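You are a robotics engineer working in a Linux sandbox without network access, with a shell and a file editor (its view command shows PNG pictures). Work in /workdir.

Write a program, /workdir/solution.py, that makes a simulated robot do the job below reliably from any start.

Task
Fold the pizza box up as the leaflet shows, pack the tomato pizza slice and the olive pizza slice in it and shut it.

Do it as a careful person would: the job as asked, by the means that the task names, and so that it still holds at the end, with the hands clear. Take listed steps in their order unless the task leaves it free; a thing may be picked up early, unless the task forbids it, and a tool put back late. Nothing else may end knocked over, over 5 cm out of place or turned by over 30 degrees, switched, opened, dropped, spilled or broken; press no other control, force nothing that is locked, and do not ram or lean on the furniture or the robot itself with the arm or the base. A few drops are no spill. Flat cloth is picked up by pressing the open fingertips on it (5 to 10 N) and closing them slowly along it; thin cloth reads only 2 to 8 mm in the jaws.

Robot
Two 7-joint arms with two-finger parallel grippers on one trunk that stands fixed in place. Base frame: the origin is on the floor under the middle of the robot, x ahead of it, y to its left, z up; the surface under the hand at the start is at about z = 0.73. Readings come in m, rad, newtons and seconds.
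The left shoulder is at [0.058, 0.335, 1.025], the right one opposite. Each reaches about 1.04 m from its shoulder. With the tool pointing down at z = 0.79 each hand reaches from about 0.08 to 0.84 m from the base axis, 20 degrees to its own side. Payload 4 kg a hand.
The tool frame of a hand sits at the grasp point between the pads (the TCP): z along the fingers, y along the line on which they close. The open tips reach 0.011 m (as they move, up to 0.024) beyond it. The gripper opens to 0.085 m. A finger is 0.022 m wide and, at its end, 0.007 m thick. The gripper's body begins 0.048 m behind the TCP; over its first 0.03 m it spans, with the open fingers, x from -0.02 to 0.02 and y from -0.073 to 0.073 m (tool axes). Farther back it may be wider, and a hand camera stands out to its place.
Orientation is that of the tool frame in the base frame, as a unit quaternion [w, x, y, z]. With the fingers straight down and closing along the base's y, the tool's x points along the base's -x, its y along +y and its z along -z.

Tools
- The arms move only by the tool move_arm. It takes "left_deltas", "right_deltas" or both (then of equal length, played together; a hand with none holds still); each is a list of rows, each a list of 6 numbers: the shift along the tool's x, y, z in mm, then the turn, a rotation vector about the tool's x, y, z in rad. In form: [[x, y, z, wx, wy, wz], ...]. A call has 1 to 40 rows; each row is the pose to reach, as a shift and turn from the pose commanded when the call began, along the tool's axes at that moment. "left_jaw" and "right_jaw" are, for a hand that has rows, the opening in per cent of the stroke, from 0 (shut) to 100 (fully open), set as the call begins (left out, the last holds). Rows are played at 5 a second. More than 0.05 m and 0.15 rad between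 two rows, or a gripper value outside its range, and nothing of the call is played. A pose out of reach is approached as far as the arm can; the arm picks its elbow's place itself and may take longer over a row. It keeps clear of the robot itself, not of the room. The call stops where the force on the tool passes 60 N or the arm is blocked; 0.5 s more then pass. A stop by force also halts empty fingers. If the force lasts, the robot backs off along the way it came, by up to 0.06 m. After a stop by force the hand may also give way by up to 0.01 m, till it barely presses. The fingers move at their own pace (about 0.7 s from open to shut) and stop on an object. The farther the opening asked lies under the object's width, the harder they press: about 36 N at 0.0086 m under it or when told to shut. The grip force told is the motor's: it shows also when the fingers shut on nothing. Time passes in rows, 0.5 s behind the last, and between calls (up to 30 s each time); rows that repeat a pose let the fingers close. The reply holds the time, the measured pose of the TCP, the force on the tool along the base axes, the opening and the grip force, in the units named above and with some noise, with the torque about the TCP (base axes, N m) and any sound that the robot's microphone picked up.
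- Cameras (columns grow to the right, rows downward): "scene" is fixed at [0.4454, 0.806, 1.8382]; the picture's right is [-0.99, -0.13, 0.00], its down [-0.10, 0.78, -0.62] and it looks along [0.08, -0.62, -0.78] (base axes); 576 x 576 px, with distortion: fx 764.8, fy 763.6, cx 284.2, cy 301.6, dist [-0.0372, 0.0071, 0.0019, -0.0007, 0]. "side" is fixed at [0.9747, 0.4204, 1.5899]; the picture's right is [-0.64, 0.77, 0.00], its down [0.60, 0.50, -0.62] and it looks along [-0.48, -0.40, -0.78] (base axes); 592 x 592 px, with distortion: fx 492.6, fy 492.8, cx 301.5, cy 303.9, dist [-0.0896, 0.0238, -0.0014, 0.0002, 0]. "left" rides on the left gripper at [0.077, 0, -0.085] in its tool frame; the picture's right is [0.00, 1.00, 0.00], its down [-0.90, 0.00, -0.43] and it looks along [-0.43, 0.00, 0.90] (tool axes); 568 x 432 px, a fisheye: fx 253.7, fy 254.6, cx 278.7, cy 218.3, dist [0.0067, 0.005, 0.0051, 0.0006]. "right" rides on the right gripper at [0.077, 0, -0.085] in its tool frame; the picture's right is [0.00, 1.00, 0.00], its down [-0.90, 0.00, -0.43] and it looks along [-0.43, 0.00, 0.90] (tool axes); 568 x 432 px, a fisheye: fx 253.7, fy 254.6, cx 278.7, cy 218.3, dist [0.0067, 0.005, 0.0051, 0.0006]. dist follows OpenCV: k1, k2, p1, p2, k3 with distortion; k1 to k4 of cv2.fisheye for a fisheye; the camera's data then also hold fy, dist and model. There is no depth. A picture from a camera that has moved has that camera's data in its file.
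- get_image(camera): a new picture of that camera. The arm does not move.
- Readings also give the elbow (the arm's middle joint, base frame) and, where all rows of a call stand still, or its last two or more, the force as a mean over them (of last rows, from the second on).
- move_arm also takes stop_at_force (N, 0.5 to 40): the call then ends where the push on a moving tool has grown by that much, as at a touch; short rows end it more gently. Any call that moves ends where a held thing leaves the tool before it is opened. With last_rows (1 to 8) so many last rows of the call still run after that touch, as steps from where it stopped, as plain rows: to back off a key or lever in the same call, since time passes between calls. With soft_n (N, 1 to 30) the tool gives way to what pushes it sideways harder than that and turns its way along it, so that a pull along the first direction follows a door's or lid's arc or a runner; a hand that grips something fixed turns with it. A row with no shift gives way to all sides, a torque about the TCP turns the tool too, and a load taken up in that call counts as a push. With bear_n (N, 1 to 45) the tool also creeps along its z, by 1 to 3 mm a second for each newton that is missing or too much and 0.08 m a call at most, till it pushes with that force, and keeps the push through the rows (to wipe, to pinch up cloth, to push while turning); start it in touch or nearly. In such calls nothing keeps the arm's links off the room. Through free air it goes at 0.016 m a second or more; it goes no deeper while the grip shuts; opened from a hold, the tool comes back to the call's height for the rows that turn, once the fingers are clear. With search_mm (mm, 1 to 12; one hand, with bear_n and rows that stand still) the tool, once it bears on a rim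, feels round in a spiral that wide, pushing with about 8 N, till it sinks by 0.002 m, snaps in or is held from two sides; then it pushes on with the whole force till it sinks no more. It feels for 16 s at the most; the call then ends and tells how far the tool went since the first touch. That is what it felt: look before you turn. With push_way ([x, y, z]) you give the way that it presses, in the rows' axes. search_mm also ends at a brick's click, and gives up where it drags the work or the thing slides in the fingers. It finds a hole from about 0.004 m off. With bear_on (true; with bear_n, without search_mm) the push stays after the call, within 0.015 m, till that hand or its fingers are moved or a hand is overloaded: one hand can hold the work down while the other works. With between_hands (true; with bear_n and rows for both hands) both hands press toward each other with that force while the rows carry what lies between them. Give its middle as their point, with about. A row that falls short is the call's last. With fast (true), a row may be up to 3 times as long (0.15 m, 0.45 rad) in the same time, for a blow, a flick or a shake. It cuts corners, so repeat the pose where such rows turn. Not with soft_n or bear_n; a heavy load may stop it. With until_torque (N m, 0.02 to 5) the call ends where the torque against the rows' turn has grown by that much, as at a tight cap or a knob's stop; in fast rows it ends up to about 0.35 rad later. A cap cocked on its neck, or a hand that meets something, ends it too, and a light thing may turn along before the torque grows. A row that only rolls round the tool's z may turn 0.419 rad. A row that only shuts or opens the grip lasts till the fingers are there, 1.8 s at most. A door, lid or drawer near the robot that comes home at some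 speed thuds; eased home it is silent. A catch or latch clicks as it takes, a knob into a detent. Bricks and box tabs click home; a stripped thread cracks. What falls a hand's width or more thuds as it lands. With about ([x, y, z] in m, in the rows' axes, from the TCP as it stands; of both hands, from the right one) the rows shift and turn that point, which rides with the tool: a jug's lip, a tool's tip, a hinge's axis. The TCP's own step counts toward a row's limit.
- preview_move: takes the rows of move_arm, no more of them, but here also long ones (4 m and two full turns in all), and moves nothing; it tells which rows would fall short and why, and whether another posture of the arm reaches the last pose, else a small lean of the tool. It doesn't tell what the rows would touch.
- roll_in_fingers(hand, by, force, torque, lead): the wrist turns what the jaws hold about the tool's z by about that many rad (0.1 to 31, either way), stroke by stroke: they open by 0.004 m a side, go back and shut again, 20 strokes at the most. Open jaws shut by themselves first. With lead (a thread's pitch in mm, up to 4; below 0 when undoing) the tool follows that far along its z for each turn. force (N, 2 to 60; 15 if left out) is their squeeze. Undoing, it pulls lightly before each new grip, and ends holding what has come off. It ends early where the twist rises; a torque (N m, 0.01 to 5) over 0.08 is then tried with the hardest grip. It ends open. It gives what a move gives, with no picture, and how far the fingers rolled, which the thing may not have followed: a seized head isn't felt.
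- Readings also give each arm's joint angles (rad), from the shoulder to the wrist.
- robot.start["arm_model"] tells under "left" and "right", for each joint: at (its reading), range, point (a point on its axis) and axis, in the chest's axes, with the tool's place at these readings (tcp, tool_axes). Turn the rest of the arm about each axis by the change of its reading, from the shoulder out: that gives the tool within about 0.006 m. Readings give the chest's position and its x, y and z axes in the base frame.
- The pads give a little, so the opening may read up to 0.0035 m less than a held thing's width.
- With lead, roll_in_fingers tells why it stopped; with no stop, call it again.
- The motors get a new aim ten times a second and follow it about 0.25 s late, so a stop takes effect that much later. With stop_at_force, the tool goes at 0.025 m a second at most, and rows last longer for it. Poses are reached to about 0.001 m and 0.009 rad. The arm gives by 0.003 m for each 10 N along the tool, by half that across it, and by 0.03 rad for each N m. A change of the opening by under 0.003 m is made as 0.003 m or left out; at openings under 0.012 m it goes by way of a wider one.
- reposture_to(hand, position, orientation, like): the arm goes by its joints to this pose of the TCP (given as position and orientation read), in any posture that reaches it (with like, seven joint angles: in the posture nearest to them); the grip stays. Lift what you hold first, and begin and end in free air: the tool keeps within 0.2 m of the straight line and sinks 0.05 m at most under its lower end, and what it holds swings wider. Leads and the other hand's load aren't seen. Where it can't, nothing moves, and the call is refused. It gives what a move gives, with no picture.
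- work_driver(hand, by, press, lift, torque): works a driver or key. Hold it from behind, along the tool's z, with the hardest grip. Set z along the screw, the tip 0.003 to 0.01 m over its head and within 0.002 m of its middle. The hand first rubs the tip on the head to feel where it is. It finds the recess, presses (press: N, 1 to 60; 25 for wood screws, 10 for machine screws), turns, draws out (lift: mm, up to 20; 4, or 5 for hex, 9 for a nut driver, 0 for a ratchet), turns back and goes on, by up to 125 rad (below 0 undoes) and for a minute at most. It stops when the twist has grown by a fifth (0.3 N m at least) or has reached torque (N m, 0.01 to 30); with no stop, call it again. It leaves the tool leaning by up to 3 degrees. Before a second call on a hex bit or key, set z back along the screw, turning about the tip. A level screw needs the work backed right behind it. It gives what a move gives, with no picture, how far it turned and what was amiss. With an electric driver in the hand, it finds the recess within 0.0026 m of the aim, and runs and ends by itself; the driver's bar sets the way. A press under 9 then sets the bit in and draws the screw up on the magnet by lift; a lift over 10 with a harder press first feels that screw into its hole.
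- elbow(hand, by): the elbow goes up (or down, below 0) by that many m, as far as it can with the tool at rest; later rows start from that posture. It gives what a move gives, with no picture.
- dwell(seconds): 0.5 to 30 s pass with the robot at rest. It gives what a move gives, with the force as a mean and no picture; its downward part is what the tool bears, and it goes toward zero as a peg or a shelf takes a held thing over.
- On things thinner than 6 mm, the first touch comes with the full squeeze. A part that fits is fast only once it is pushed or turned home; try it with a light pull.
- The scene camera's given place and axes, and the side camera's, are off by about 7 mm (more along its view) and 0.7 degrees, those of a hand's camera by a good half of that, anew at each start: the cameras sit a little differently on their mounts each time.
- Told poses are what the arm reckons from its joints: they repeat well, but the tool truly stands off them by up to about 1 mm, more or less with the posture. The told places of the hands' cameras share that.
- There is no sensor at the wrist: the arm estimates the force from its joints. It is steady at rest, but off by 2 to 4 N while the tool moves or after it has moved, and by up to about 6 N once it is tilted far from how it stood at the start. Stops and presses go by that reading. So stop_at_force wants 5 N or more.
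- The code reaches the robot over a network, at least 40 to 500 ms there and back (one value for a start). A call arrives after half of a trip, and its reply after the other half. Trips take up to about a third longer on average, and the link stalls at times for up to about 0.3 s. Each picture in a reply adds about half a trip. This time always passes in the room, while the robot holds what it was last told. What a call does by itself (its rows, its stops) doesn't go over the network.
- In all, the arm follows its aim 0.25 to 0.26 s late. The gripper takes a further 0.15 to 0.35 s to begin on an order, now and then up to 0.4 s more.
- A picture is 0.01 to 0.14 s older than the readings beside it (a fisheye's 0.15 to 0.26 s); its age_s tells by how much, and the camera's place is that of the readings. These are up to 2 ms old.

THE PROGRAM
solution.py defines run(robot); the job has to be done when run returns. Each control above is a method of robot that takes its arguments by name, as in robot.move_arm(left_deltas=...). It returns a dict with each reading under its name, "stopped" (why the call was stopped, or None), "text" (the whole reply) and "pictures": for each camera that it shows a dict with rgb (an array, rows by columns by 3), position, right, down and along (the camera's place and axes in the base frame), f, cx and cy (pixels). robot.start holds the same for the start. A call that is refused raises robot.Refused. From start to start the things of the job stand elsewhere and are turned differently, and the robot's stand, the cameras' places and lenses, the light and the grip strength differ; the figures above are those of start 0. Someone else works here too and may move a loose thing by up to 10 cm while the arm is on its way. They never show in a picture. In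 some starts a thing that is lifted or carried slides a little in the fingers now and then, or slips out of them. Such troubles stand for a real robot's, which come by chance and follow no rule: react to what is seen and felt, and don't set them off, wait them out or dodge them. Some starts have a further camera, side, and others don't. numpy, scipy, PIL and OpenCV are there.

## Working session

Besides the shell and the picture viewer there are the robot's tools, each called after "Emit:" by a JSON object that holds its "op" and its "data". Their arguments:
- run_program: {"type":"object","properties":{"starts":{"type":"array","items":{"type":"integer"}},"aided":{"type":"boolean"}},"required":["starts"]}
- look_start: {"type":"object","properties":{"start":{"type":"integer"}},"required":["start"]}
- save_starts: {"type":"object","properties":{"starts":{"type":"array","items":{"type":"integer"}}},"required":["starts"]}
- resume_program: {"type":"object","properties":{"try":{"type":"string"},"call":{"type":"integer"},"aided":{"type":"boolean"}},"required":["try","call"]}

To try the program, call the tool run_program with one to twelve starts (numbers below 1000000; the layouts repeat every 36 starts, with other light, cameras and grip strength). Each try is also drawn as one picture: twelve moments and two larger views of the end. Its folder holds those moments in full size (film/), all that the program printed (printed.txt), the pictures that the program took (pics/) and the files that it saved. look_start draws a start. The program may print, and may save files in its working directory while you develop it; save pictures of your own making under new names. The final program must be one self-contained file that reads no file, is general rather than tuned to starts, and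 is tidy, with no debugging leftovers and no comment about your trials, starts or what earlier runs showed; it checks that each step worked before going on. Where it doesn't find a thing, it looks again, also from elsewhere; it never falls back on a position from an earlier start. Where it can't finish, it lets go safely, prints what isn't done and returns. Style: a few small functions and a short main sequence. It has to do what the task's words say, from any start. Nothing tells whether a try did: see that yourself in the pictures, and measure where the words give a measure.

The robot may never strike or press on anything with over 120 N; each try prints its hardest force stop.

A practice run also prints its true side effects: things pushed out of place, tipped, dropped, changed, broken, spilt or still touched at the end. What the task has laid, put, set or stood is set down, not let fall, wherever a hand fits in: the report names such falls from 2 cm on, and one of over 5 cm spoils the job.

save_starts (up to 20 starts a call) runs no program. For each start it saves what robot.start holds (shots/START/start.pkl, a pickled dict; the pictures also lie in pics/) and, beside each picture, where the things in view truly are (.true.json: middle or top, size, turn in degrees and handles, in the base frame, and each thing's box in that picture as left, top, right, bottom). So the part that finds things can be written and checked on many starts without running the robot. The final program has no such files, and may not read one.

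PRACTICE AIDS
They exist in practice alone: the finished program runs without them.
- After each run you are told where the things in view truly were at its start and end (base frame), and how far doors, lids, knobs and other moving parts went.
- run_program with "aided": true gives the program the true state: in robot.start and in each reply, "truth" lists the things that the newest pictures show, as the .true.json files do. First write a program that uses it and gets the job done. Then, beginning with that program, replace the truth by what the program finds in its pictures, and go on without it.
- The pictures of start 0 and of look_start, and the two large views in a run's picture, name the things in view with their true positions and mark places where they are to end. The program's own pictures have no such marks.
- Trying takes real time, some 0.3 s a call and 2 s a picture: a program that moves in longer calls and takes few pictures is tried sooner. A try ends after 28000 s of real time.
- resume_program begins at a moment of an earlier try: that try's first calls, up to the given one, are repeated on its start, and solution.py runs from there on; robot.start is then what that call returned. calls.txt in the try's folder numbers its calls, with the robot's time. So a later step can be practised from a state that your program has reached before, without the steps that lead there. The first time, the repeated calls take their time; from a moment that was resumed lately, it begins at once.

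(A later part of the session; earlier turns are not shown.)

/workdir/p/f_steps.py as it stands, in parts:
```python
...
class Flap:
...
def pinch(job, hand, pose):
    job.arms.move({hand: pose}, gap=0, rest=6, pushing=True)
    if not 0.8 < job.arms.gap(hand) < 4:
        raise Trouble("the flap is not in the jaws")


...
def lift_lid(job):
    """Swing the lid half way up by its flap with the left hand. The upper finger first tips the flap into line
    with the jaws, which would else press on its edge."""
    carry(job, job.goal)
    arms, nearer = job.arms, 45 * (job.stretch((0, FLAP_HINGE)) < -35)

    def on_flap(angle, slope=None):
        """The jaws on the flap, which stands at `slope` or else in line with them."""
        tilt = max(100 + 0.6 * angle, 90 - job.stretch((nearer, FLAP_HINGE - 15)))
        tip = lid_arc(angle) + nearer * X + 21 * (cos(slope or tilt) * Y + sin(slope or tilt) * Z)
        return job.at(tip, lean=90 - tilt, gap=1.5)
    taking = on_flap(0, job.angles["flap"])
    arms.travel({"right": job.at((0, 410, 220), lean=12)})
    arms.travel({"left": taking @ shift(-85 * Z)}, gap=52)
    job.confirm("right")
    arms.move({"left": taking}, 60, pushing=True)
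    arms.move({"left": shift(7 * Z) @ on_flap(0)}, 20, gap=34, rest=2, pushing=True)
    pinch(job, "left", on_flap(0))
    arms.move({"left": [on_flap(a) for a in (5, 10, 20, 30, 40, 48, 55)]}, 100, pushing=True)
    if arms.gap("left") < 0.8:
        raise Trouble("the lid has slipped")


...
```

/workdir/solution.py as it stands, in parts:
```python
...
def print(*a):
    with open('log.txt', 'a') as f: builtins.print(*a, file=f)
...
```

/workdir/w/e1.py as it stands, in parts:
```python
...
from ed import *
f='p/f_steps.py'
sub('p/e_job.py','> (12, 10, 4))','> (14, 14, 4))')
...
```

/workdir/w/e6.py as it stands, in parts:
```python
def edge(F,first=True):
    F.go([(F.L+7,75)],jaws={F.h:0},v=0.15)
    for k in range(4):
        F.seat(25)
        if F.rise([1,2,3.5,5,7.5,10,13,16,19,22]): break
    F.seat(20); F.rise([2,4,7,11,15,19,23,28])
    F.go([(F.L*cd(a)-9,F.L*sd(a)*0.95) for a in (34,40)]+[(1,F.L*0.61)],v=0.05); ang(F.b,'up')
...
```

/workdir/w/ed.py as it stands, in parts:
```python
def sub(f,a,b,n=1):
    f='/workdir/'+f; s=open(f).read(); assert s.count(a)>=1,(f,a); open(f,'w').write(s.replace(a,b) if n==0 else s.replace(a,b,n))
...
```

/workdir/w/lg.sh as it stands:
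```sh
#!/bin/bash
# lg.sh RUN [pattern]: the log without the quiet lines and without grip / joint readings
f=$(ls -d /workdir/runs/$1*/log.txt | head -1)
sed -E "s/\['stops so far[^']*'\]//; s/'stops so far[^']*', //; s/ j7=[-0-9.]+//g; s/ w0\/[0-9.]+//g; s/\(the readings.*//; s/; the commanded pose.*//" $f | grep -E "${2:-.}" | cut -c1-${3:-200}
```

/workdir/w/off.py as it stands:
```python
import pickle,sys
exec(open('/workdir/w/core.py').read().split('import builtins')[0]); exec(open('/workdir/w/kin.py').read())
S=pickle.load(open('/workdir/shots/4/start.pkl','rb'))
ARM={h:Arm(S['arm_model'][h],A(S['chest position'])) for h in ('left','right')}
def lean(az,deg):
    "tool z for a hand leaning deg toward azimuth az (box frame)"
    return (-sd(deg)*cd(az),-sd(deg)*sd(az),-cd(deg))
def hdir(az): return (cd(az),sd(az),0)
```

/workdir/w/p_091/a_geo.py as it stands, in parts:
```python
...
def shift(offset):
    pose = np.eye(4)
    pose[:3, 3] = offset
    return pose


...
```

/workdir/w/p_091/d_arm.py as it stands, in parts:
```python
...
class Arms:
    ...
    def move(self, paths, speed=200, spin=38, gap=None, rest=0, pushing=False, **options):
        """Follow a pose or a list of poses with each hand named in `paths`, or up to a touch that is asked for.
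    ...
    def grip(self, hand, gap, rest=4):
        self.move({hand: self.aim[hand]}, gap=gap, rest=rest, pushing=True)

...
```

Emit:
{"op": "resume_program", "data": {"try": "091_start363", "call": 332, "aided": true}}

```text
start 363: the program ran to its end; ended at 726 s after 30 calls; force stops 0; side effects: none; picture: runs/093_start363/film.png
truly, at the start (base frame, m): pizza box middle [0.426, 0.0, 0.731], turned -153.0 degrees; tomato pizza slice middle [0.435, 0.372, 0.75], turned 14.0 degrees; pizza box inside top [0.427, -0.002, 0.732], turned -153.0 degrees; olive pizza slice middle [0.458, 0.289, 0.75], turned 19.0 degrees; serving board middle [0.446, 0.33, 0.736], turned -74.0 degrees; pizza box right side middle [0.322, -0.054, 0.731], turned to 0.0 degrees (shut 90.0, open 0.0); bottle pump middle [0.551, 0.62, 0.796], turned 0.0 degrees; pizza box front wall middle [0.371, 0.107, 0.731], turned to -0.0 degrees (shut 90.0, open 0.0); pizza box right front ear middle [0.267, 0.053, 0.731], turned to -0.0 degrees (shut 90.0, open 0.0); pizza box back wall middle [0.482, -0.108, 0.731], turned to -0.0 degrees (shut 90.0, open 0.0); pizza box right back ear middle [0.378, -0.161, 0.731], turned to 0.0 degrees (shut 90.0, open 0.0); pizza box wall top middle [0.358, 0.132, 0.731], turned to -0.0 degrees (shut 90.0, open 0.0); pizza box left side middle [0.53, 0.053, 0.731], turned to 0.0 degrees (shut 90.0, open 0.0); pizza box inner wall middle [0.345, 0.157, 0.731], turned to -0.0 degrees (shut 90.0, open 0.0); pizza box left front ear middle [0.474, 0.161, 0.731], turned to -0.0 degrees (shut 90.0, open 0.0); pizza box left back ear middle [0.585, -0.053, 0.731], turned to 0.0 degrees (shut 90.0, open 0.0)
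truly, at the end (base frame, m): pizza box middle [0.341, -0.008, 0.731], turned -180.0 degrees; tomato pizza slice middle [0.344, -0.059, 0.74], turned 1.0 degrees; pizza box inside top [0.341, -0.009, 0.732], turned -180.0 degrees; olive pizza slice middle [0.342, 0.015, 0.74], turned 0.0 degrees; pizza box wall top middle [0.341, 0.084, 0.783], turned to 93.8 degrees (shut 90.0, open 0.0); pizza box lid middle [0.341, -0.014, 0.783], turned to 92.5 degrees (shut 90.0, open 0.0); pizza box lid flap middle [0.341, 0.078, 0.76], turned to 87.3 degrees (shut 90.0, open 0.0); pizza box front wall middle [0.341, 0.087, 0.757], turned to 89.5 degrees (shut 90.0, open 0.0); pizza box inner wall middle [0.341, 0.081, 0.757], turned to 85.4 degrees (shut 90.0, open 0.0); pizza box right front ear middle [0.279, 0.084, 0.757], turned to 89.6 degrees (shut 90.0, open 0.0); pizza box left front ear middle [0.403, 0.084, 0.757], turned to 89.6 degrees (shut 90.0, open 0.0); pizza box right lid wing middle [0.255, -0.01, 0.762], turned to 93.6 degrees (shut 90.0, open 0.0); pizza box back wall middle [0.341, -0.104, 0.757], turned to 87.7 degrees (shut 90.0, open 0.0); pizza box right side middle [0.25, -0.008, 0.757], turned to 89.8 degrees (shut 90.0, open 0.0); pizza box left back ear middle [0.405, -0.101, 0.757], turned to 89.5 degrees (shut 90.0, open 0.0); pizza box left lid wing middle [0.427, -0.01, 0.762], turned to 93.7 degrees (shut 90.0, open 0.0)
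truly, parts that move: pizza box right side turns from 90 (shut) to 0 (open) degrees: 0 at the start, 0 to 149.8 on the way, 89.8 at the end; pizza box front wall turns from 90 (shut) to 0 (open) degrees: -0 at the start, -0.1 to 90.9 on the way, 89.5 at the end; pizza box right front ear turns from 90 (shut) to 0 (open) degrees: -0 at the start, -27.7 to 171.8 on the way, 89.6 at the end; pizza box back wall turns from 90 (shut) to 0 (open) degrees: -0 at the start, -4.3 to 90.5 on the way, 87.7 at the end; pizza box right back ear turns from 90 (shut) to 0 (open) degrees: 0 at the start, -27.7 to 157.4 on the way, 89.5 at the end; pizza box wall top turns from 90 (shut) to 0 (open) degrees: -0 at the start, -0 to 98 on the way, 93.8 at the end; pizza box left side turns from 90 (shut) to 0 (open) degrees: 0 at the start, 0 to 149.2 on the way, 89.7 at the end; pizza box inner wall turns from 90 (shut) to 0 (open) degrees: -0 at the start, -0 to 105.2 on the way, 85.4 at the end
```

```bash
cd /workdir; w/lg.sh 093 'lift_lid' 160; python3 - <<'E'
import sys; sys.path.insert(0,'w')
from ed import *
sub('p/f_steps.py','''    """Swing the lid half way up by its flap with the left hand. The upper finger first tips the flap into line
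    with the jaws, which would else press on its edge."""
''','''    """Swing the lid half way up by its flap with the left hand. The flap turns into line with the jaws at the
    latest when its foot leaves the table."""
''')
sub('p/f_steps.py','''    arms.move({"left": shift(7 * Z) @ on_flap(0)}, 20, gap=34, rest=2, pushing=True)
    pinch(job, "left", on_flap(0))
''','''    arms.grip("left", 0, 8)
    pinch(job, "left", shift(8 * Z) @ taking)
''')
sub('p/f_steps.py','''    job.arms.move({hand: pose}, gap=0, rest=6, pushing=True)
''','''    job.arms.move({hand: pose}, 10, gap=0, rest=6, pushing=True)
''')
E
python3 w/mk.py 091_start366:345 091_start372:330 091_start388:331 091_start363:332 091_start378:363
```

```text
 333 t647 lift_lid.travel r F[0, 2, 1] fwall=90 wtop=94 iwall=85 flap=62 nside=90 nwing=94 nbear=93 nfear=90 fside=90 fwing=94 fbear=92 ffear=90 box[342, -11, 7
 334 t650 lift_lid.travel l F[0, 1, 1] w53/0.0  
 336 t654 back_lid.lift_lid l F[-1, 1, 1] w53/0.1  
 337 t656 back_lid.lift_lid l F[-1, 0, 1] w34/0.2 flap=77 box[342, -7, 731, 180, 0] tomato[344, -58, 740, 0, 0] olive[343, 15, 740, 0, 0] 
 338 t658 lift_lid.pinch l F[1, 0, 3] w2/16.1 flap=100 
 339 t661 back_lid.lift_lid l F[0, 1, 3] w2/15.8 bwall=46 lid=11 flap=76 
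```

Emit:
{"op": "resume_program", "data": {"try": "091_start366", "call": 345, "aided": true}}

```text
start 366: the program ran to its end; ended at 895 s after 30 calls; force stops 0; side effects: none; picture: runs/094_start366/film.png
truly, at the start (base frame, m): pizza box middle [0.46, -0.281, 0.731], turned -173.0 degrees; tomato pizza slice middle [0.608, 0.043, 0.75], turned -154.0 degrees; pizza box inside top [0.461, -0.282, 0.732], turned -173.0 degrees; olive pizza slice middle [0.568, 0.119, 0.75], turned -149.0 degrees; pizza box back wall middle [0.476, -0.401, 0.731], turned to -0.0 degrees (shut 90.0, open 0.0); pizza box right side middle [0.344, -0.296, 0.731], turned to -0.0 degrees (shut 90.0, open 0.0); pizza box left side middle [0.576, -0.266, 0.731], turned to 0.0 degrees (shut 90.0, open 0.0); pizza box right back ear middle [0.36, -0.415, 0.731], turned to 0.0 degrees (shut 90.0, open 0.0); pizza box front wall middle [0.445, -0.161, 0.731], turned to -0.0 degrees (shut 90.0, open 0.0); pizza box left back ear middle [0.592, -0.385, 0.731], turned to 0.0 degrees (shut 90.0, open 0.0); pizza box wall top middle [0.441, -0.133, 0.731], turned to -0.0 degrees (shut 90.0, open 0.0); pizza box right front ear middle [0.329, -0.176, 0.731], turned to -0.0 degrees (shut 90.0, open 0.0); serving board middle [0.588, 0.081, 0.736], turned 118.0 degrees; pizza box left front ear middle [0.561, -0.146, 0.731], turned to -0.0 degrees (shut 90.0, open 0.0); pizza box inner wall middle [0.438, -0.106, 0.731], turned to -0.0 degrees (shut 90.0, open 0.0); pizza box lid middle [0.491, -0.517, 0.731], turned to 0.0 degrees (shut 90.0, open 0.0)
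truly, at the end (base frame, m): pizza box middle [0.441, -0.167, 0.731], turned -180.0 degrees; tomato pizza slice middle [0.445, -0.214, 0.74], turned 178.0 degrees; pizza box inside top [0.441, -0.168, 0.732], turned -180.0 degrees; olive pizza slice middle [0.444, -0.137, 0.74], turned -179.0 degrees; pizza box wall top middle [0.441, -0.075, 0.783], turned to 95.2 degrees (shut 90.0, open 0.0); pizza box lid middle [0.441, -0.173, 0.782], turned to 92.8 degrees (shut 90.0, open 0.0); pizza box lid flap middle [0.441, -0.081, 0.759], turned to 87.1 degrees (shut 90.0, open 0.0); pizza box front wall middle [0.441, -0.072, 0.757], turned to 89.5 degrees (shut 90.0, open 0.0); pizza box inner wall middle [0.441, -0.077, 0.757], turned to 84.0 degrees (shut 90.0, open 0.0); pizza box right lid wing middle [0.355, -0.169, 0.761], turned to 92.6 degrees (shut 90.0, open 0.0); pizza box back wall middle [0.441, -0.263, 0.757], turned to 87.8 degrees (shut 90.0, open 0.0); pizza box right back ear middle [0.378, -0.259, 0.756], turned to 91.1 degrees (shut 90.0, open 0.0); pizza box right side middle [0.35, -0.167, 0.757], turned to 90.9 degrees (shut 90.0, open 0.0); pizza box left back ear middle [0.504, -0.259, 0.757], turned to 90.6 degrees (shut 90.0, open 0.0); pizza box left side middle [0.532, -0.167, 0.757], turned to 89.7 degrees (shut 90.0, open 0.0); serving board middle [0.588, 0.082, 0.736], turned 118.0 degrees
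truly, parts that move: pizza box back wall turns from 90 (shut) to 0 (open) degrees: -0 at the start, -0 to 90.5 on the way, 87.8 at the end; pizza box right side turns from 90 (shut) to 0 (open) degrees: -0 at the start, -0 to 90.9 on the way, 90.9 at the end; pizza box left side turns from 90 (shut) to 0 (open) degrees: 0 at the start, 0 to 89.8 on the way, 89.7 at the end; pizza box right back ear turns from 90 (shut) to 0 (open) degrees: 0 at the start, 0 to 94.4 on the way, 91.1 at the end; pizza box front wall turns from 90 (shut) to 0 (open) degrees: -0 at the start, -0 to 89.5 on the way, 89.5 at the end; pizza box left back ear turns from 90 (shut) to 0 (open) degrees: 0 at the start, 0 to 92.3 on the way, 90.6 at the end; pizza box wall top turns from 90 (shut) to 0 (open) degrees: -0 at the start, -0 to 95.2 on the way, 95.2 at the end; pizza box right front ear turns from 90 (shut) to 0 (open) degrees: -0 at the start, -0 to -0 on the way, -0 at the end
```

```bash
cd /workdir; w/lg.sh 094 . 200 | head -24; w/lg.sh 094 END
```

```text
#STEP shutting the lid call 345 t800
 346 t803 lift_lid.travel r F[-2, -1, 3] fwall=90 wtop=95 iwall=84 flap=67 nside=91 nwing=93 nbear=94 fside=90 fwing=95 fbear=92 ffear=90 box[443, -169, 731, 180, 0] tomato[446, -219, 740, 180, 0] oli
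 347 t806 lift_lid.travel l F[0, 0, 0] w53/0.1  
-348 confirm [-0.3  0.4 -0.2] 251
 349 t810 back_lid.lift_lid l F[-1, 0, 1] w53/0.0  
 350 t814 lift_lid.grip l F[-4, 3, 12] w11/32.3 flap=80 
 351 t817 lift_lid.pinch l F[0, 0, 2] w2/25.3 flap=128 box[444, -199, 731, 180, 0] tomato[448, -247, 740, 178, 0] olive[448, -169, 740, 181, 0] 
 352 t821 back_lid.lift_lid l F[0, -1, -1] w2/25.7 bwall=44 lid=9 flap=81 box[443, -164, 731, 180, 0] tomato[447, -211, 740, 178, 0] olive[446, -134, 740, 181, 0] 
 353 t823 back_lid.travel r F[-2, -2, 2] w80/0.0  
 354 t826 shut.back_lid r F[-1, -4, 1] w80/0.0 lid=3 box[442, -149, 735, 180, 3] tomato[446, -196, 746, 178, 3] olive[445, -119, 743, 181, 3] 
 355 t828 back_lid.grip l F[0, -1, 1] w50/0.0 lid=7 flap=70 box[442, -149, 731, 180, 0] tomato[446, -196, 740, 178, 0] olive[445, -119, 740, 181, 0] 
 356 t829 shut.back_lid l F[0, 1, -1] w50/0.1  
 357 t832 shut.travel l F[-1, -1, 0]  
 358 t836 shut l F[-2, -1, -1] bwall=49 box[441, -168, 731, 180, 0] tomato[445, -215, 740, 178, 0] olive[444, -138, 740, 181, 0] 
 359 t841 shut r F[0, -2, 2] w80/0.2 bwall=90 lid=69 
 360 t843 shut l F[-3, 1, 0]  
 361 t846 shut l F[-1, 1, 3] bwall=86 lid=75 flap=107 
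 362 t849 shut l F[-1, 1, 1] r F[0, -3, 4] w80/0.9 lid=82 flap=98 
 363 t851 shut l F[-1, -2, 1] flap=93 
 364 t854 shut r F[-1, -2, 3] w80/0.7 lid=93 flap=87 nbear=91 
 365 t859 shut.wait l F[-1, -2, 1]  
 366 t862 shut r F[-1, 0, 2] w80/0.0  
 367 t864 look.lift l F[-2, 0, 0] r F[-1, -1, 2] w80/0.1  
 368 t867 look.travel l F[-1, 0, 0] r F[0, 0, 0]  
#END call 375 t894 {'fwall': 90, 'wtop': 95, 'iwall': 84, 'bwall': 88, 'lid': 93, 'flap': 87, 'nside': 91, 'nwing': 93, 'nbear': 91, 'fside': 90, 'fwing': 95, 'fbear': 91, 'ffear': 90}
```

```bash
cd /workdir; python3 w/mk.py final; wc -l solution.py; awk 'length>120' solution.py | wc -l; python3 -m pyflakes solution.py 2>&1 | head; python3 - <<'E'
import ast,re
s=open('/workdir/solution.py').read(); t=ast.parse(s)
names=[n.name for n in ast.walk(t) if isinstance(n,(ast.FunctionDef,ast.ClassDef))]+[x.id for n in t.body if isinstance(n,ast.Assign) for tg in n.targets for x in ast.walk(tg) if isinstance(x,ast.Name)]
print([n for n in names if len(re.findall(r'\b'+n+r'\b',s))<2])
E
python3 w/dry.py q 13 6 2>&1 | tail -5
```

```text
1160 solution.py
0
python3.13: No module named pyflakes
[]
layout 13 calls 252 t 581 edge 226 board 148 [341. -10. 180.]
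layout 6 calls 252 t 581 edge 326 board -31 [ 441. -166.  180.]
```

Emit:
{"op": "run_program", "data": {"starts": [1014,1012,1036,1020,1026,1015,1017,1011,1029,1013,1027,1032]}}

```text
start 1014: the program ran to its end; ended at 835 s after 376 calls; force stops 0; side effects: none; picture: runs/095_start1014/film.png
truly, at the start (base frame, m): pizza box middle [0.46, -0.281, 0.731], turned -173.0 degrees; tomato pizza slice middle [0.608, 0.043, 0.75], turned -154.0 degrees; pizza box inside top [0.461, -0.282, 0.732], turned -173.0 degrees; olive pizza slice middle [0.568, 0.119, 0.75], turned -149.0 degrees; pizza box back wall middle [0.476, -0.401, 0.731], turned to -0.0 degrees (shut 90.0, open 0.0); pizza box left back ear middle [0.592, -0.385, 0.731], turned to 0.0 degrees (shut 90.0, open 0.0); serving board middle [0.588, 0.081, 0.736], turned 118.0 degrees; pizza box left side middle [0.576, -0.266, 0.731], turned to 0.0 degrees (shut 90.0, open 0.0); pizza box right back ear middle [0.36, -0.415, 0.731], turned to 0.0 degrees (shut 90.0, open 0.0); pizza box lid middle [0.491, -0.517, 0.731], turned to 0.0 degrees (shut 90.0, open 0.0); pizza box right side middle [0.344, -0.296, 0.731], turned to -0.0 degrees (shut 90.0, open 0.0); pizza box left lid wing middle [0.599, -0.507, 0.731], turned to 0.0 degrees (shut 90.0, open 0.0); pizza box front wall middle [0.445, -0.161, 0.731], turned to -0.0 degrees (shut 90.0, open 0.0); pizza box left front ear middle [0.561, -0.146, 0.731], turned to -0.0 degrees (shut 90.0, open 0.0); pizza box right lid wing middle [0.384, -0.535, 0.731], turned to 0.0 degrees (shut 90.0, open 0.0); pizza box wall top middle [0.441, -0.133, 0.731], turned to -0.0 degrees (shut 90.0, open 0.0)
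truly, at the end (base frame, m): pizza box middle [0.441, -0.163, 0.731], turned 180.0 degrees; tomato pizza slice middle [0.445, -0.212, 0.74], turned -178.0 degrees; pizza box inside top [0.441, -0.164, 0.732], turned 180.0 degrees; olive pizza slice middle [0.445, -0.146, 0.74], turned -178.0 degrees; pizza box wall top middle [0.442, -0.071, 0.783], turned to 94.6 degrees (shut 90.0, open 0.0); pizza box lid middle [0.441, -0.169, 0.781], turned to 93.5 degrees (shut 90.0, open 0.0); pizza box front wall middle [0.442, -0.068, 0.757], turned to 89.5 degrees (shut 90.0, open 0.0); pizza box inner wall middle [0.442, -0.074, 0.757], turned to 84.6 degrees (shut 90.0, open 0.0); pizza box lid flap middle [0.442, -0.077, 0.757], turned to 86.4 degrees (shut 90.0, open 0.0); pizza box right front ear middle [0.381, -0.07, 0.757], turned to 89.6 degrees (shut 90.0, open 0.0); pizza box left front ear middle [0.504, -0.071, 0.757], turned to 89.6 degrees (shut 90.0, open 0.0); pizza box back wall middle [0.441, -0.259, 0.757], turned to 87.8 degrees (shut 90.0, open 0.0); pizza box right lid wing middle [0.355, -0.165, 0.76], turned to 93.9 degrees (shut 90.0, open 0.0); pizza box right back ear middle [0.378, -0.255, 0.757], turned to 90.3 degrees (shut 90.0, open 0.0); pizza box right side middle [0.351, -0.163, 0.757], turned to 90.2 degrees (shut 90.0, open 0.0); pizza box left back ear middle [0.504, -0.256, 0.757], turned to 90.1 degrees (shut 90.0, open 0.0)
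truly, parts that move: pizza box back wall turns from 90 (shut) to 0 (open) degrees: -0 at the start, -3.9 to 90.5 on the way, 87.8 at the end; pizza box left back ear turns from 90 (shut) to 0 (open) degrees: 0 at the start, -27.7 to 156.7 on the way, 90.1 at the end; pizza box left side turns from 90 (shut) to 0 (open) degrees: 0 at the start, 0 to 149.7 on the way, 89.8 at the end; pizza box right back ear turns from 90 (shut) to 0 (open) degrees: 0 at the start, -27.7 to 157.5 on the way, 90.3 at the end; pizza box lid turns from 90 (shut) to 0 (open) degrees: 0 at the start, -3 to 93.5 on the way, 93.5 at the end; pizza box right side turns from 90 (shut) to 0 (open) degrees: -0 at the start, -0 to 149.1 on the way, 90.2 at the end; pizza box left lid wing turns from 90 (shut) to 0 (open) degrees: 0 at the start, 0 to 158.8 on the way, 94.7 at the end; pizza box front wall turns from 90 (shut) to 0 (open) degrees: -0 at the start, -0.1 to 90.8 on the way, 89.5 at the end

start 1012: the program ran to its end; ended at 735 s after 358 calls; force stops 1, the hardest at 60 N; side effects: none; picture: runs/095_start1012/film.png
truly, at the start (base frame, m): pizza box middle [0.367, -0.083, 0.731], turned 180.0 degrees; tomato pizza slice middle [0.317, 0.289, 0.75], turned 62.0 degrees; pizza box inside top [0.367, -0.084, 0.732], turned 180.0 degrees; olive pizza slice middle [0.394, 0.251, 0.75], turned 67.0 degrees; pizza box leaflet middle [0.732, -0.117, 0.863], turned -72.0 degrees; pizza box left side middle [0.484, -0.084, 0.731], turned to 0.0 degrees (shut 90.0, open 0.0); bottle pump middle [0.501, 0.57, 0.796], turned 0.0 degrees; pizza box left back ear middle [0.483, -0.204, 0.731], turned to 0.0 degrees (shut 90.0, open 0.0); pizza box left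 front ear middle [0.485, 0.037, 0.731], turned to -0.0 degrees (shut 90.0, open 0.0); pizza box front wall middle [0.368, 0.038, 0.731], turned to -0.0 degrees (shut 90.0, open 0.0); pizza box back wall middle [0.366, -0.204, 0.731], turned to -0.0 degrees (shut 90.0, open 0.0); pizza box wall top middle [0.369, 0.066, 0.731], turned to -0.0 degrees (shut 90.0, open 0.0); palm brush middle [0.58, 0.575, 0.774], turned 90.0 degrees; pizza box inner wall middle [0.369, 0.094, 0.731], turned to -0.0 degrees (shut 90.0, open 0.0); pizza box left lid wing middle [0.474, -0.326, 0.731], turned to 0.0 degrees (shut 90.0, open 0.0); serving board middle [0.355, 0.27, 0.736], turned -26.0 degrees
truly, at the end (base frame, m): pizza box middle [0.307, -0.009, 0.731], turned -180.0 degrees; tomato pizza slice middle [0.311, -0.065, 0.74], turned -176.0 degrees; pizza box inside top [0.307, -0.01, 0.732], turned -180.0 degrees; olive pizza slice middle [0.311, 0.012, 0.74], turned 179.0 degrees; pizza box wall top middle [0.307, 0.084, 0.783], turned to 94.6 degrees (shut 90.0, open 0.0); pizza box lid middle [0.307, -0.015, 0.783], turned to 92.3 degrees (shut 90.0, open 0.0); pizza box lid flap middle [0.307, 0.077, 0.761], turned to 87.5 degrees (shut 90.0, open 0.0); pizza box front wall middle [0.307, 0.086, 0.757], turned to 89.5 degrees (shut 90.0, open 0.0); pizza box inner wall middle [0.307, 0.081, 0.757], turned to 84.6 degrees (shut 90.0, open 0.0); pizza box right front ear middle [0.245, 0.083, 0.757], turned to 89.6 degrees (shut 90.0, open 0.0); pizza box left front ear middle [0.369, 0.083, 0.757], turned to 89.6 degrees (shut 90.0, open 0.0); pizza box right lid wing middle [0.221, -0.011, 0.762], turned to 92.9 degrees (shut 90.0, open 0.0); pizza box back wall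 middle [0.307, -0.105, 0.757], turned to 87.7 degrees (shut 90.0, open 0.0); pizza box right back ear middle [0.244, -0.101, 0.757], turned to 89.5 degrees (shut 90.0, open 0.0); pizza box right side middle [0.216, -0.009, 0.757], turned to 89.7 degrees (shut 90.0, open 0.0); pizza box left lid wing middle [0.394, -0.011, 0.762], turned to 93.0 degrees (shut 90.0, open 0.0)
truly, parts that move: pizza box left side turns from 90 (shut) to 0 (open) degrees: 0 at the start, 0 to 149.2 on the way, 90 at the end; pizza box left back ear turns from 90 (shut) to 0 (open) degrees: 0 at the start, -27.7 to 158.2 on the way, 89.5 at the end; pizza box left front ear turns from 90 (shut) to 0 (open) degrees: -0 at the start, -27.7 to 161.4 on the way, 89.6 at the end; pizza box front wall turns from 90 (shut) to 0 (open) degrees: -0 at the start, -0.1 to 90.9 on the way, 89.5 at the end; pizza box back wall turns from 90 (shut) to 0 (open) degrees: -0 at the start, -3.5 to 90.5 on the way, 87.7 at the end; pizza box wall top turns from 90 (shut) to 0 (open) degrees: -0 at the start, -0 to 102.1 on the way, 94.6 at the end; pizza box inner wall turns from 90 (shut) to 0 (open) degrees: -0 at the start, -0 to 106.2 on the way, 84.6 at the end; pizza box left lid wing turns from 90 (shut) to 0 (open) degrees: 0 at the start, 0 to 156 on the way, 93 at the end
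the back wall: stopped in row 5 (left hand): the force on the tool passed its limit at 60 N (the readings are from after the stop); the commanded pose is now the measured one

start 1036: the program ran to its end; ended at 759 s after 351 calls; force stops 0; side effects: none; picture: runs/095_start1036/film.png
truly, at the start (base frame, m): pizza box middle [0.401, -0.299, 0.731], turned -173.0 degrees; tomato pizza slice middle [0.401, 0.096, 0.75], turned 55.0 degrees; pizza box inside top [0.401, -0.3, 0.732], turned -173.0 degrees; olive pizza slice middle [0.473, 0.049, 0.75], turned 60.0 degrees; pizza box left back ear middle [0.532, -0.403, 0.731], turned to 0.0 degrees (shut 90.0, open 0.0); pizza box left side middle [0.517, -0.284, 0.731], turned to 0.0 degrees (shut 90.0, open 0.0); pizza box back wall middle [0.416, -0.418, 0.731], turned to -0.0 degrees (shut 90.0, open 0.0); pizza box leaflet middle [0.724, -0.328, 0.863], turned -103.0 degrees; pizza box left lid wing middle [0.539, -0.524, 0.731], turned to 0.0 degrees (shut 90.0, open 0.0); pizza box lid middle [0.431, -0.534, 0.731], turned to 0.0 degrees (shut 90.0, open 0.0); serving board middle [0.437, 0.073, 0.736], turned -33.0 degrees; pizza box left front ear middle [0.501, -0.163, 0.731], turned to -0.0 degrees (shut 90.0, open 0.0); pizza box right back ear middle [0.3, -0.433, 0.731], turned to 0.0 degrees (shut 90.0, open 0.0); pizza box front wall middle [0.385, -0.179, 0.731], turned to -0.0 degrees (shut 90.0, open 0.0); pizza box right side middle [0.285, -0.314, 0.731], turned to 0.0 degrees (shut 90.0, open 0.0); pizza box wall top middle [0.382, -0.151, 0.731], turned to -0.0 degrees (shut 90.0, open 0.0)
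truly, at the end (base frame, m): pizza box middle [0.341, -0.175, 0.731], turned -180.0 degrees; tomato pizza slice middle [0.342, -0.226, 0.74], turned 179.0 degrees; pizza box inside top [0.341, -0.177, 0.732], turned -180.0 degrees; olive pizza slice middle [0.342, -0.158, 0.74], turned -178.0 degrees; pizza box wall top middle [0.341, -0.083, 0.783], turned to 94.1 degrees (shut 90.0, open 0.0); pizza box lid middle [0.341, -0.181, 0.78], turned to 94.1 degrees (shut 90.0, open 0.0); pizza box front wall middle [0.341, -0.08, 0.757], turned to 89.5 degrees (shut 90.0, open 0.0); pizza box inner wall middle [0.341, -0.086, 0.757], turned to 85.1 degrees (shut 90.0, open 0.0); pizza box right front ear middle [0.279, -0.083, 0.757], turned to 89.6 degrees (shut 90.0, open 0.0); pizza box lid flap middle [0.341, -0.089, 0.755], turned to 85.8 degrees (shut 90.0, open 0.0); pizza box left front ear middle [0.403, -0.083, 0.757], turned to 89.6 degrees (shut 90.0, open 0.0); pizza box back wall middle [0.341, -0.271, 0.757], turned to 87.8 degrees (shut 90.0, open 0.0); pizza box right lid wing middle [0.254, -0.178, 0.759], turned to 92.6 degrees (shut 90.0, open 0.0); pizza box right back ear middle [0.278, -0.268, 0.757], turned to 89.5 degrees (shut 90.0, open 0.0); pizza box right side middle [0.25, -0.176, 0.757], turned to 89.7 degrees (shut 90.0, open 0.0); pizza box left back ear middle [0.405, -0.268, 0.757], turned to 89.5 degrees (shut 90.0, open 0.0)
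truly, parts that move: pizza box left back ear turns from 90 (shut) to 0 (open) degrees: 0 at the start, -27.7 to 157.3 on the way, 89.5 at the end; pizza box left side turns from 90 (shut) to 0 (open) degrees: 0 at the start, 0 to 150 on the way, 89.8 at the end; pizza box back wall turns from 90 (shut) to 0 (open) degrees: -0 at the start, -3 to 90.5 on the way, 87.8 at the end; pizza box left lid wing turns from 90 (shut) to 0 (open) degrees: 0 at the start, 0 to 158.5 on the way, 94.5 at the end; pizza box lid turns from 90 (shut) to 0 (open) degrees: 0 at the start, -0.4 to 94.1 on the way, 94.1 at the end; pizza box left front ear turns from 90 (shut) to 0 (open) degrees: -0 at the start, -27.7 to 157.3 on the way, 89.6 at the end; pizza box right back ear turns from 90 (shut) to 0 (open) degrees: 0 at the start, -23 to 158.6 on the way, 89.5 at the end; pizza box front wall turns from 90 (shut) to 0 (open) degrees: -0 at the start, -0.1 to 90.8 on the way, 89.5 at the end

start 1020: the program ran to its end; ended at 736 s after 354 calls; force stops 0; side effects: none; picture: runs/095_start1020/film.png
truly, at the start (base frame, m): pizza box middle [0.569, -0.232, 0.731], turned -162.0 degrees; tomato pizza slice middle [0.539, 0.169, 0.75], turned 36.0 degrees; pizza box inside top [0.57, -0.234, 0.732], turned -162.0 degrees; olive pizza slice middle [0.592, 0.102, 0.75], turned 41.0 degrees; serving board middle [0.566, 0.135, 0.736], turned -52.0 degrees; pizza box inner wall middle [0.515, -0.064, 0.731], turned to -0.0 degrees (shut 90.0, open 0.0); pizza box wall top middle [0.523, -0.091, 0.731], turned to -0.0 degrees (shut 90.0, open 0.0); pizza box right side middle [0.458, -0.269, 0.731], turned to 0.0 degrees (shut 90.0, open 0.0);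 pizza box left front ear middle [0.643, -0.081, 0.731], turned to -0.0 degrees (shut 90.0, open 0.0); pizza box front wall middle [0.532, -0.118, 0.731], turned to -0.0 degrees (shut 90.0, open 0.0); pizza box right front ear middle [0.421, -0.153, 0.731], turned to -0.0 degrees (shut 90.0, open 0.0); pizza box right back ear middle [0.496, -0.383, 0.731], turned to 0.0 degrees (shut 90.0, open 0.0); pizza box back wall middle [0.607, -0.347, 0.731], turned to -0.0 degrees (shut 90.0, open 0.0); bottle pump middle [0.651, 0.47, 0.796], turned 0.0 degrees; pizza box left side middle [0.681, -0.196, 0.731], turned to 0.0 degrees (shut 90.0, open 0.0); pizza box left back ear middle [0.718, -0.31, 0.731], turned to 0.0 degrees (shut 90.0, open 0.0)
truly, at the end (base frame, m): pizza box middle [0.444, -0.125, 0.731], turned 180.0 degrees; tomato pizza slice middle [0.445, -0.181, 0.74], turned -178.0 degrees; pizza box inside top [0.444, -0.126, 0.732], turned 180.0 degrees; olive pizza slice middle [0.442, -0.101, 0.74], turned -179.0 degrees; pizza box wall top middle [0.444, -0.032, 0.783], turned to 94.4 degrees (shut 90.0, open 0.0); pizza box lid middle [0.444, -0.13, 0.782], turned to 93.1 degrees (shut 90.0, open 0.0); pizza box lid flap middle [0.444, -0.039, 0.758], turned to 86.8 degrees (shut 90.0, open 0.0); pizza box front wall middle [0.444, -0.03, 0.757], turned to 89.5 degrees (shut 90.0, open 0.0); pizza box inner wall middle [0.444, -0.035, 0.757], turned to 84.8 degrees (shut 90.0, open 0.0); pizza box right front ear middle [0.383, -0.032, 0.757], turned to 89.6 degrees (shut 90.0, open 0.0); pizza box left front ear middle [0.506, -0.033, 0.757], turned to 89.6 degrees (shut 90.0, open 0.0); pizza box right lid wing middle [0.357, -0.126, 0.761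], turned to 91.5 degrees (shut 90.0, open 0.0); pizza box back wall middle [0.443, -0.22, 0.757], turned to 87.8 degrees (shut 90.0, open 0.0); pizza box right side middle [0.353, -0.124, 0.757], turned to 89.8 degrees (shut 90.0, open 0.0); pizza box right back ear middle [0.38, -0.217, 0.757], turned to 89.5 degrees (shut 90.0, open 0.0); pizza box left back ear middle [0.506, -0.218, 0.757], turned to 89.5 degrees (shut 90.0, open 0.0)
truly, parts that move: pizza box inner wall turns from 90 (shut) to 0 (open) degrees: -0 at the start, -0 to 105.2 on the way, 84.8 at the end; pizza box wall top turns from 90 (shut) to 0 (open) degrees: -0 at the start, -0 to 102.8 on the way, 94.4 at the end; pizza box right side turns from 90 (shut) to 0 (open) degrees: 0 at the start, 0 to 147.8 on the way, 89.8 at the end; pizza box left front ear turns from 90 (shut) to 0 (open) degrees: -0 at the start, -27.7 to 154.8 on the way, 89.6 at the end; pizza box front wall turns from 90 (shut) to 0 (open) degrees: -0 at the start, -0.1 to 90.5 on the way, 89.5 at the end; pizza box right front ear turns from 90 (shut) to 0 (open) degrees: -0 at the start, -24.5 to 163.2 on the way, 89.6 at the end; pizza box right back ear turns from 90 (shut) to 0 (open) degrees: 0 at the start, -24.4 to 160.9 on the way, 89.5 at the end; pizza box back wall turns from 90 (shut) to 0 (open) degrees: -0 at the start, -3.1 to 90.5 on the way, 87.8 at the end

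start 1026: the program ran to its end; ended at 902 s after 368 calls; force stops 0; side effects: none; picture: runs/095_start1026/film.png
truly, at the start (base frame, m): pizza box middle [0.484, -0.226, 0.731], turned 178.0 degrees; tomato pizza slice middle [0.546, 0.114, 0.75], turned 120.0 degrees; pizza box inside top [0.484, -0.227, 0.732], turned 178.0 degrees; olive pizza slice middle [0.619, 0.159, 0.75], turned 125.0 degrees; pizza box left side middle [0.601, -0.23, 0.731], turned to 0.0 degrees (shut 90.0, open 0.0); pizza box back wall middle [0.48, -0.346, 0.731], turned to -0.0 degrees (shut 90.0, open 0.0); pizza box right side middle [0.367, -0.222, 0.731], turned to 0.0 degrees (shut 90.0, open 0.0); pizza box front wall middle [0.488, -0.105, 0.731], turned to -0.0 degrees (shut 90.0, open 0.0); serving board middle [0.583, 0.136, 0.736], turned 32.0 degrees; pizza box wall top middle [0.489, -0.077, 0.731], turned to -0.0 degrees (shut 90.0, open 0.0); pizza box left back ear middle [0.597, -0.35, 0.731], turned to 0.0 degrees (shut 90.0, open 0.0); pizza box left front ear middle [0.605, -0.108, 0.731], turned to -0.0 degrees (shut 90.0, open 0.0); pizza box right back ear middle [0.363, -0.342, 0.731], turned to 0.0 degrees (shut 90.0, open 0.0); pizza box right front ear middle [0.371, -0.101, 0.731], turned to -0.0 degrees (shut 90.0, open 0.0); pizza box inner wall middle [0.49, -0.049, 0.731], turned to -0.0 degrees (shut 90.0, open 0.0); bottle pump middle [0.651, 0.47, 0.796], turned 0.0 degrees
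truly, at the end (base frame, m): pizza box middle [0.443, -0.106, 0.731], turned 179.0 degrees; tomato pizza slice middle [0.443, -0.154, 0.74], turned -178.0 degrees; pizza box inside top [0.443, -0.107, 0.732], turned 179.0 degrees; olive pizza slice middle [0.445, -0.08, 0.74], turned -176.0 degrees; pizza box wall top middle [0.444, -0.013, 0.783], turned to 94.2 degrees (shut 90.0, open 0.0); pizza box lid middle [0.443, -0.111, 0.783], turned to 92.5 degrees (shut 90.0, open 0.0); pizza box lid flap middle [0.444, -0.019, 0.76], turned to 87.3 degrees (shut 90.0, open 0.0); pizza box front wall middle [0.444, -0.011, 0.757], turned to 89.5 degrees (shut 90.0, open 0.0); pizza box inner wall middle [0.444, -0.016, 0.757], turned to 85.0 degrees (shut 90.0, open 0.0); pizza box right front ear middle [0.382, -0.013, 0.757], turned to 89.6 degrees (shut 90.0, open 0.0); pizza box left front ear middle [0.506, -0.014, 0.757], turned to 89.6 degrees (shut 90.0, open 0.0); pizza box right lid wing middle [0.355, -0.107, 0.762], turned to 89.9 degrees (shut 90.0, open 0.0); pizza box back wall middle [0.442, -0.201, 0.757], turned to 87.7 degrees (shut 90.0, open 0.0); pizza box right side middle [0.352, -0.105, 0.757], turned to 89.6 degrees (shut 90.0, open 0.0); pizza box right back ear middle [0.379, -0.197, 0.757], turned to 89.5 degrees (shut 90.0, open 0.0); pizza box left back ear middle [0.505, -0.199, 0.757], turned to 89.5 degrees (shut 90.0, open 0.0)
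truly, parts that move: pizza box left side turns from 90 (shut) to 0 (open) degrees: 0 at the start, 0 to 149.9 on the way, 89.9 at the end; pizza box back wall turns from 90 (shut) to 0 (open) degrees: -0 at the start, -3 to 90.5 on the way, 87.7 at the end; pizza box right side turns from 90 (shut) to 0 (open) degrees: 0 at the start, 0 to 147.2 on the way, 89.6 at the end; pizza box front wall turns from 90 (shut) to 0 (open) degrees: -0 at the start, -0.1 to 90.7 on the way, 89.5 at the end; pizza box wall top turns from 90 (shut) to 0 (open) degrees: -0 at the start, -0 to 102.7 on the way, 94.2 at the end; pizza box left back ear turns from 90 (shut) to 0 (open) degrees: 0 at the start, -27.7 to 157 on the way, 89.5 at the end; pizza box left front ear turns from 90 (shut) to 0 (open) degrees: -0 at the start, -27.7 to 154.3 on the way, 89.6 at the end; pizza box right back ear turns from 90 (shut) to 0 (open) degrees: 0 at the start, -22.7 to 158.6 on the way, 89.5 at the end

start 1015: the program ran to its end; ended at 811 s after 349 calls; force stops 0; side effects: none; picture: runs/095_start1015/film.png
truly, at the start (base frame, m): pizza box middle [0.388, -0.208, 0.731], turned -180.0 degrees; tomato pizza slice middle [0.353, 0.158, 0.75], turned 166.0 degrees; pizza box inside top [0.388, -0.209, 0.732], turned -180.0 degrees; olive pizza slice middle [0.371, 0.242, 0.75], turned 171.0 degrees; pizza box leaflet middle [0.662, -0.217, 0.863], turned -87.0 degrees; pizza box left side middle [0.505, -0.207, 0.731], turned to 0.0 degrees (shut 90.0, open 0.0); pizza box left back ear middle [0.506, -0.327, 0.731], turned to 0.0 degrees (shut 90.0, open 0.0); pizza box left front ear middle [0.504, -0.086, 0.731], turned to -0.0 degrees (shut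 90.0, open 0.0); pizza box back wall middle [0.389, -0.329, 0.731], turned to -0.0 degrees (shut 90.0, open 0.0); pizza box front wall middle [0.387, -0.087, 0.731], turned to -0.0 degrees (shut 90.0, open 0.0); serving board middle [0.362, 0.2, 0.736], turned 78.0 degrees; pizza box wall top middle [0.387, -0.059, 0.731], turned to -0.0 degrees (shut 90.0, open 0.0); pizza box left lid wing middle [0.498, -0.449, 0.731], turned to 0.0 degrees (shut 90.0, open 0.0); pizza box inner wall middle [0.387, -0.031, 0.731], turned to -0.0 degrees (shut 90.0, open 0.0); pizza box right side middle [0.271, -0.209, 0.731], turned to 0.0 degrees (shut 90.0, open 0.0); pizza box lid middle [0.39, -0.446, 0.731], turned to 0.0 degrees (shut 90.0, open 0.0)
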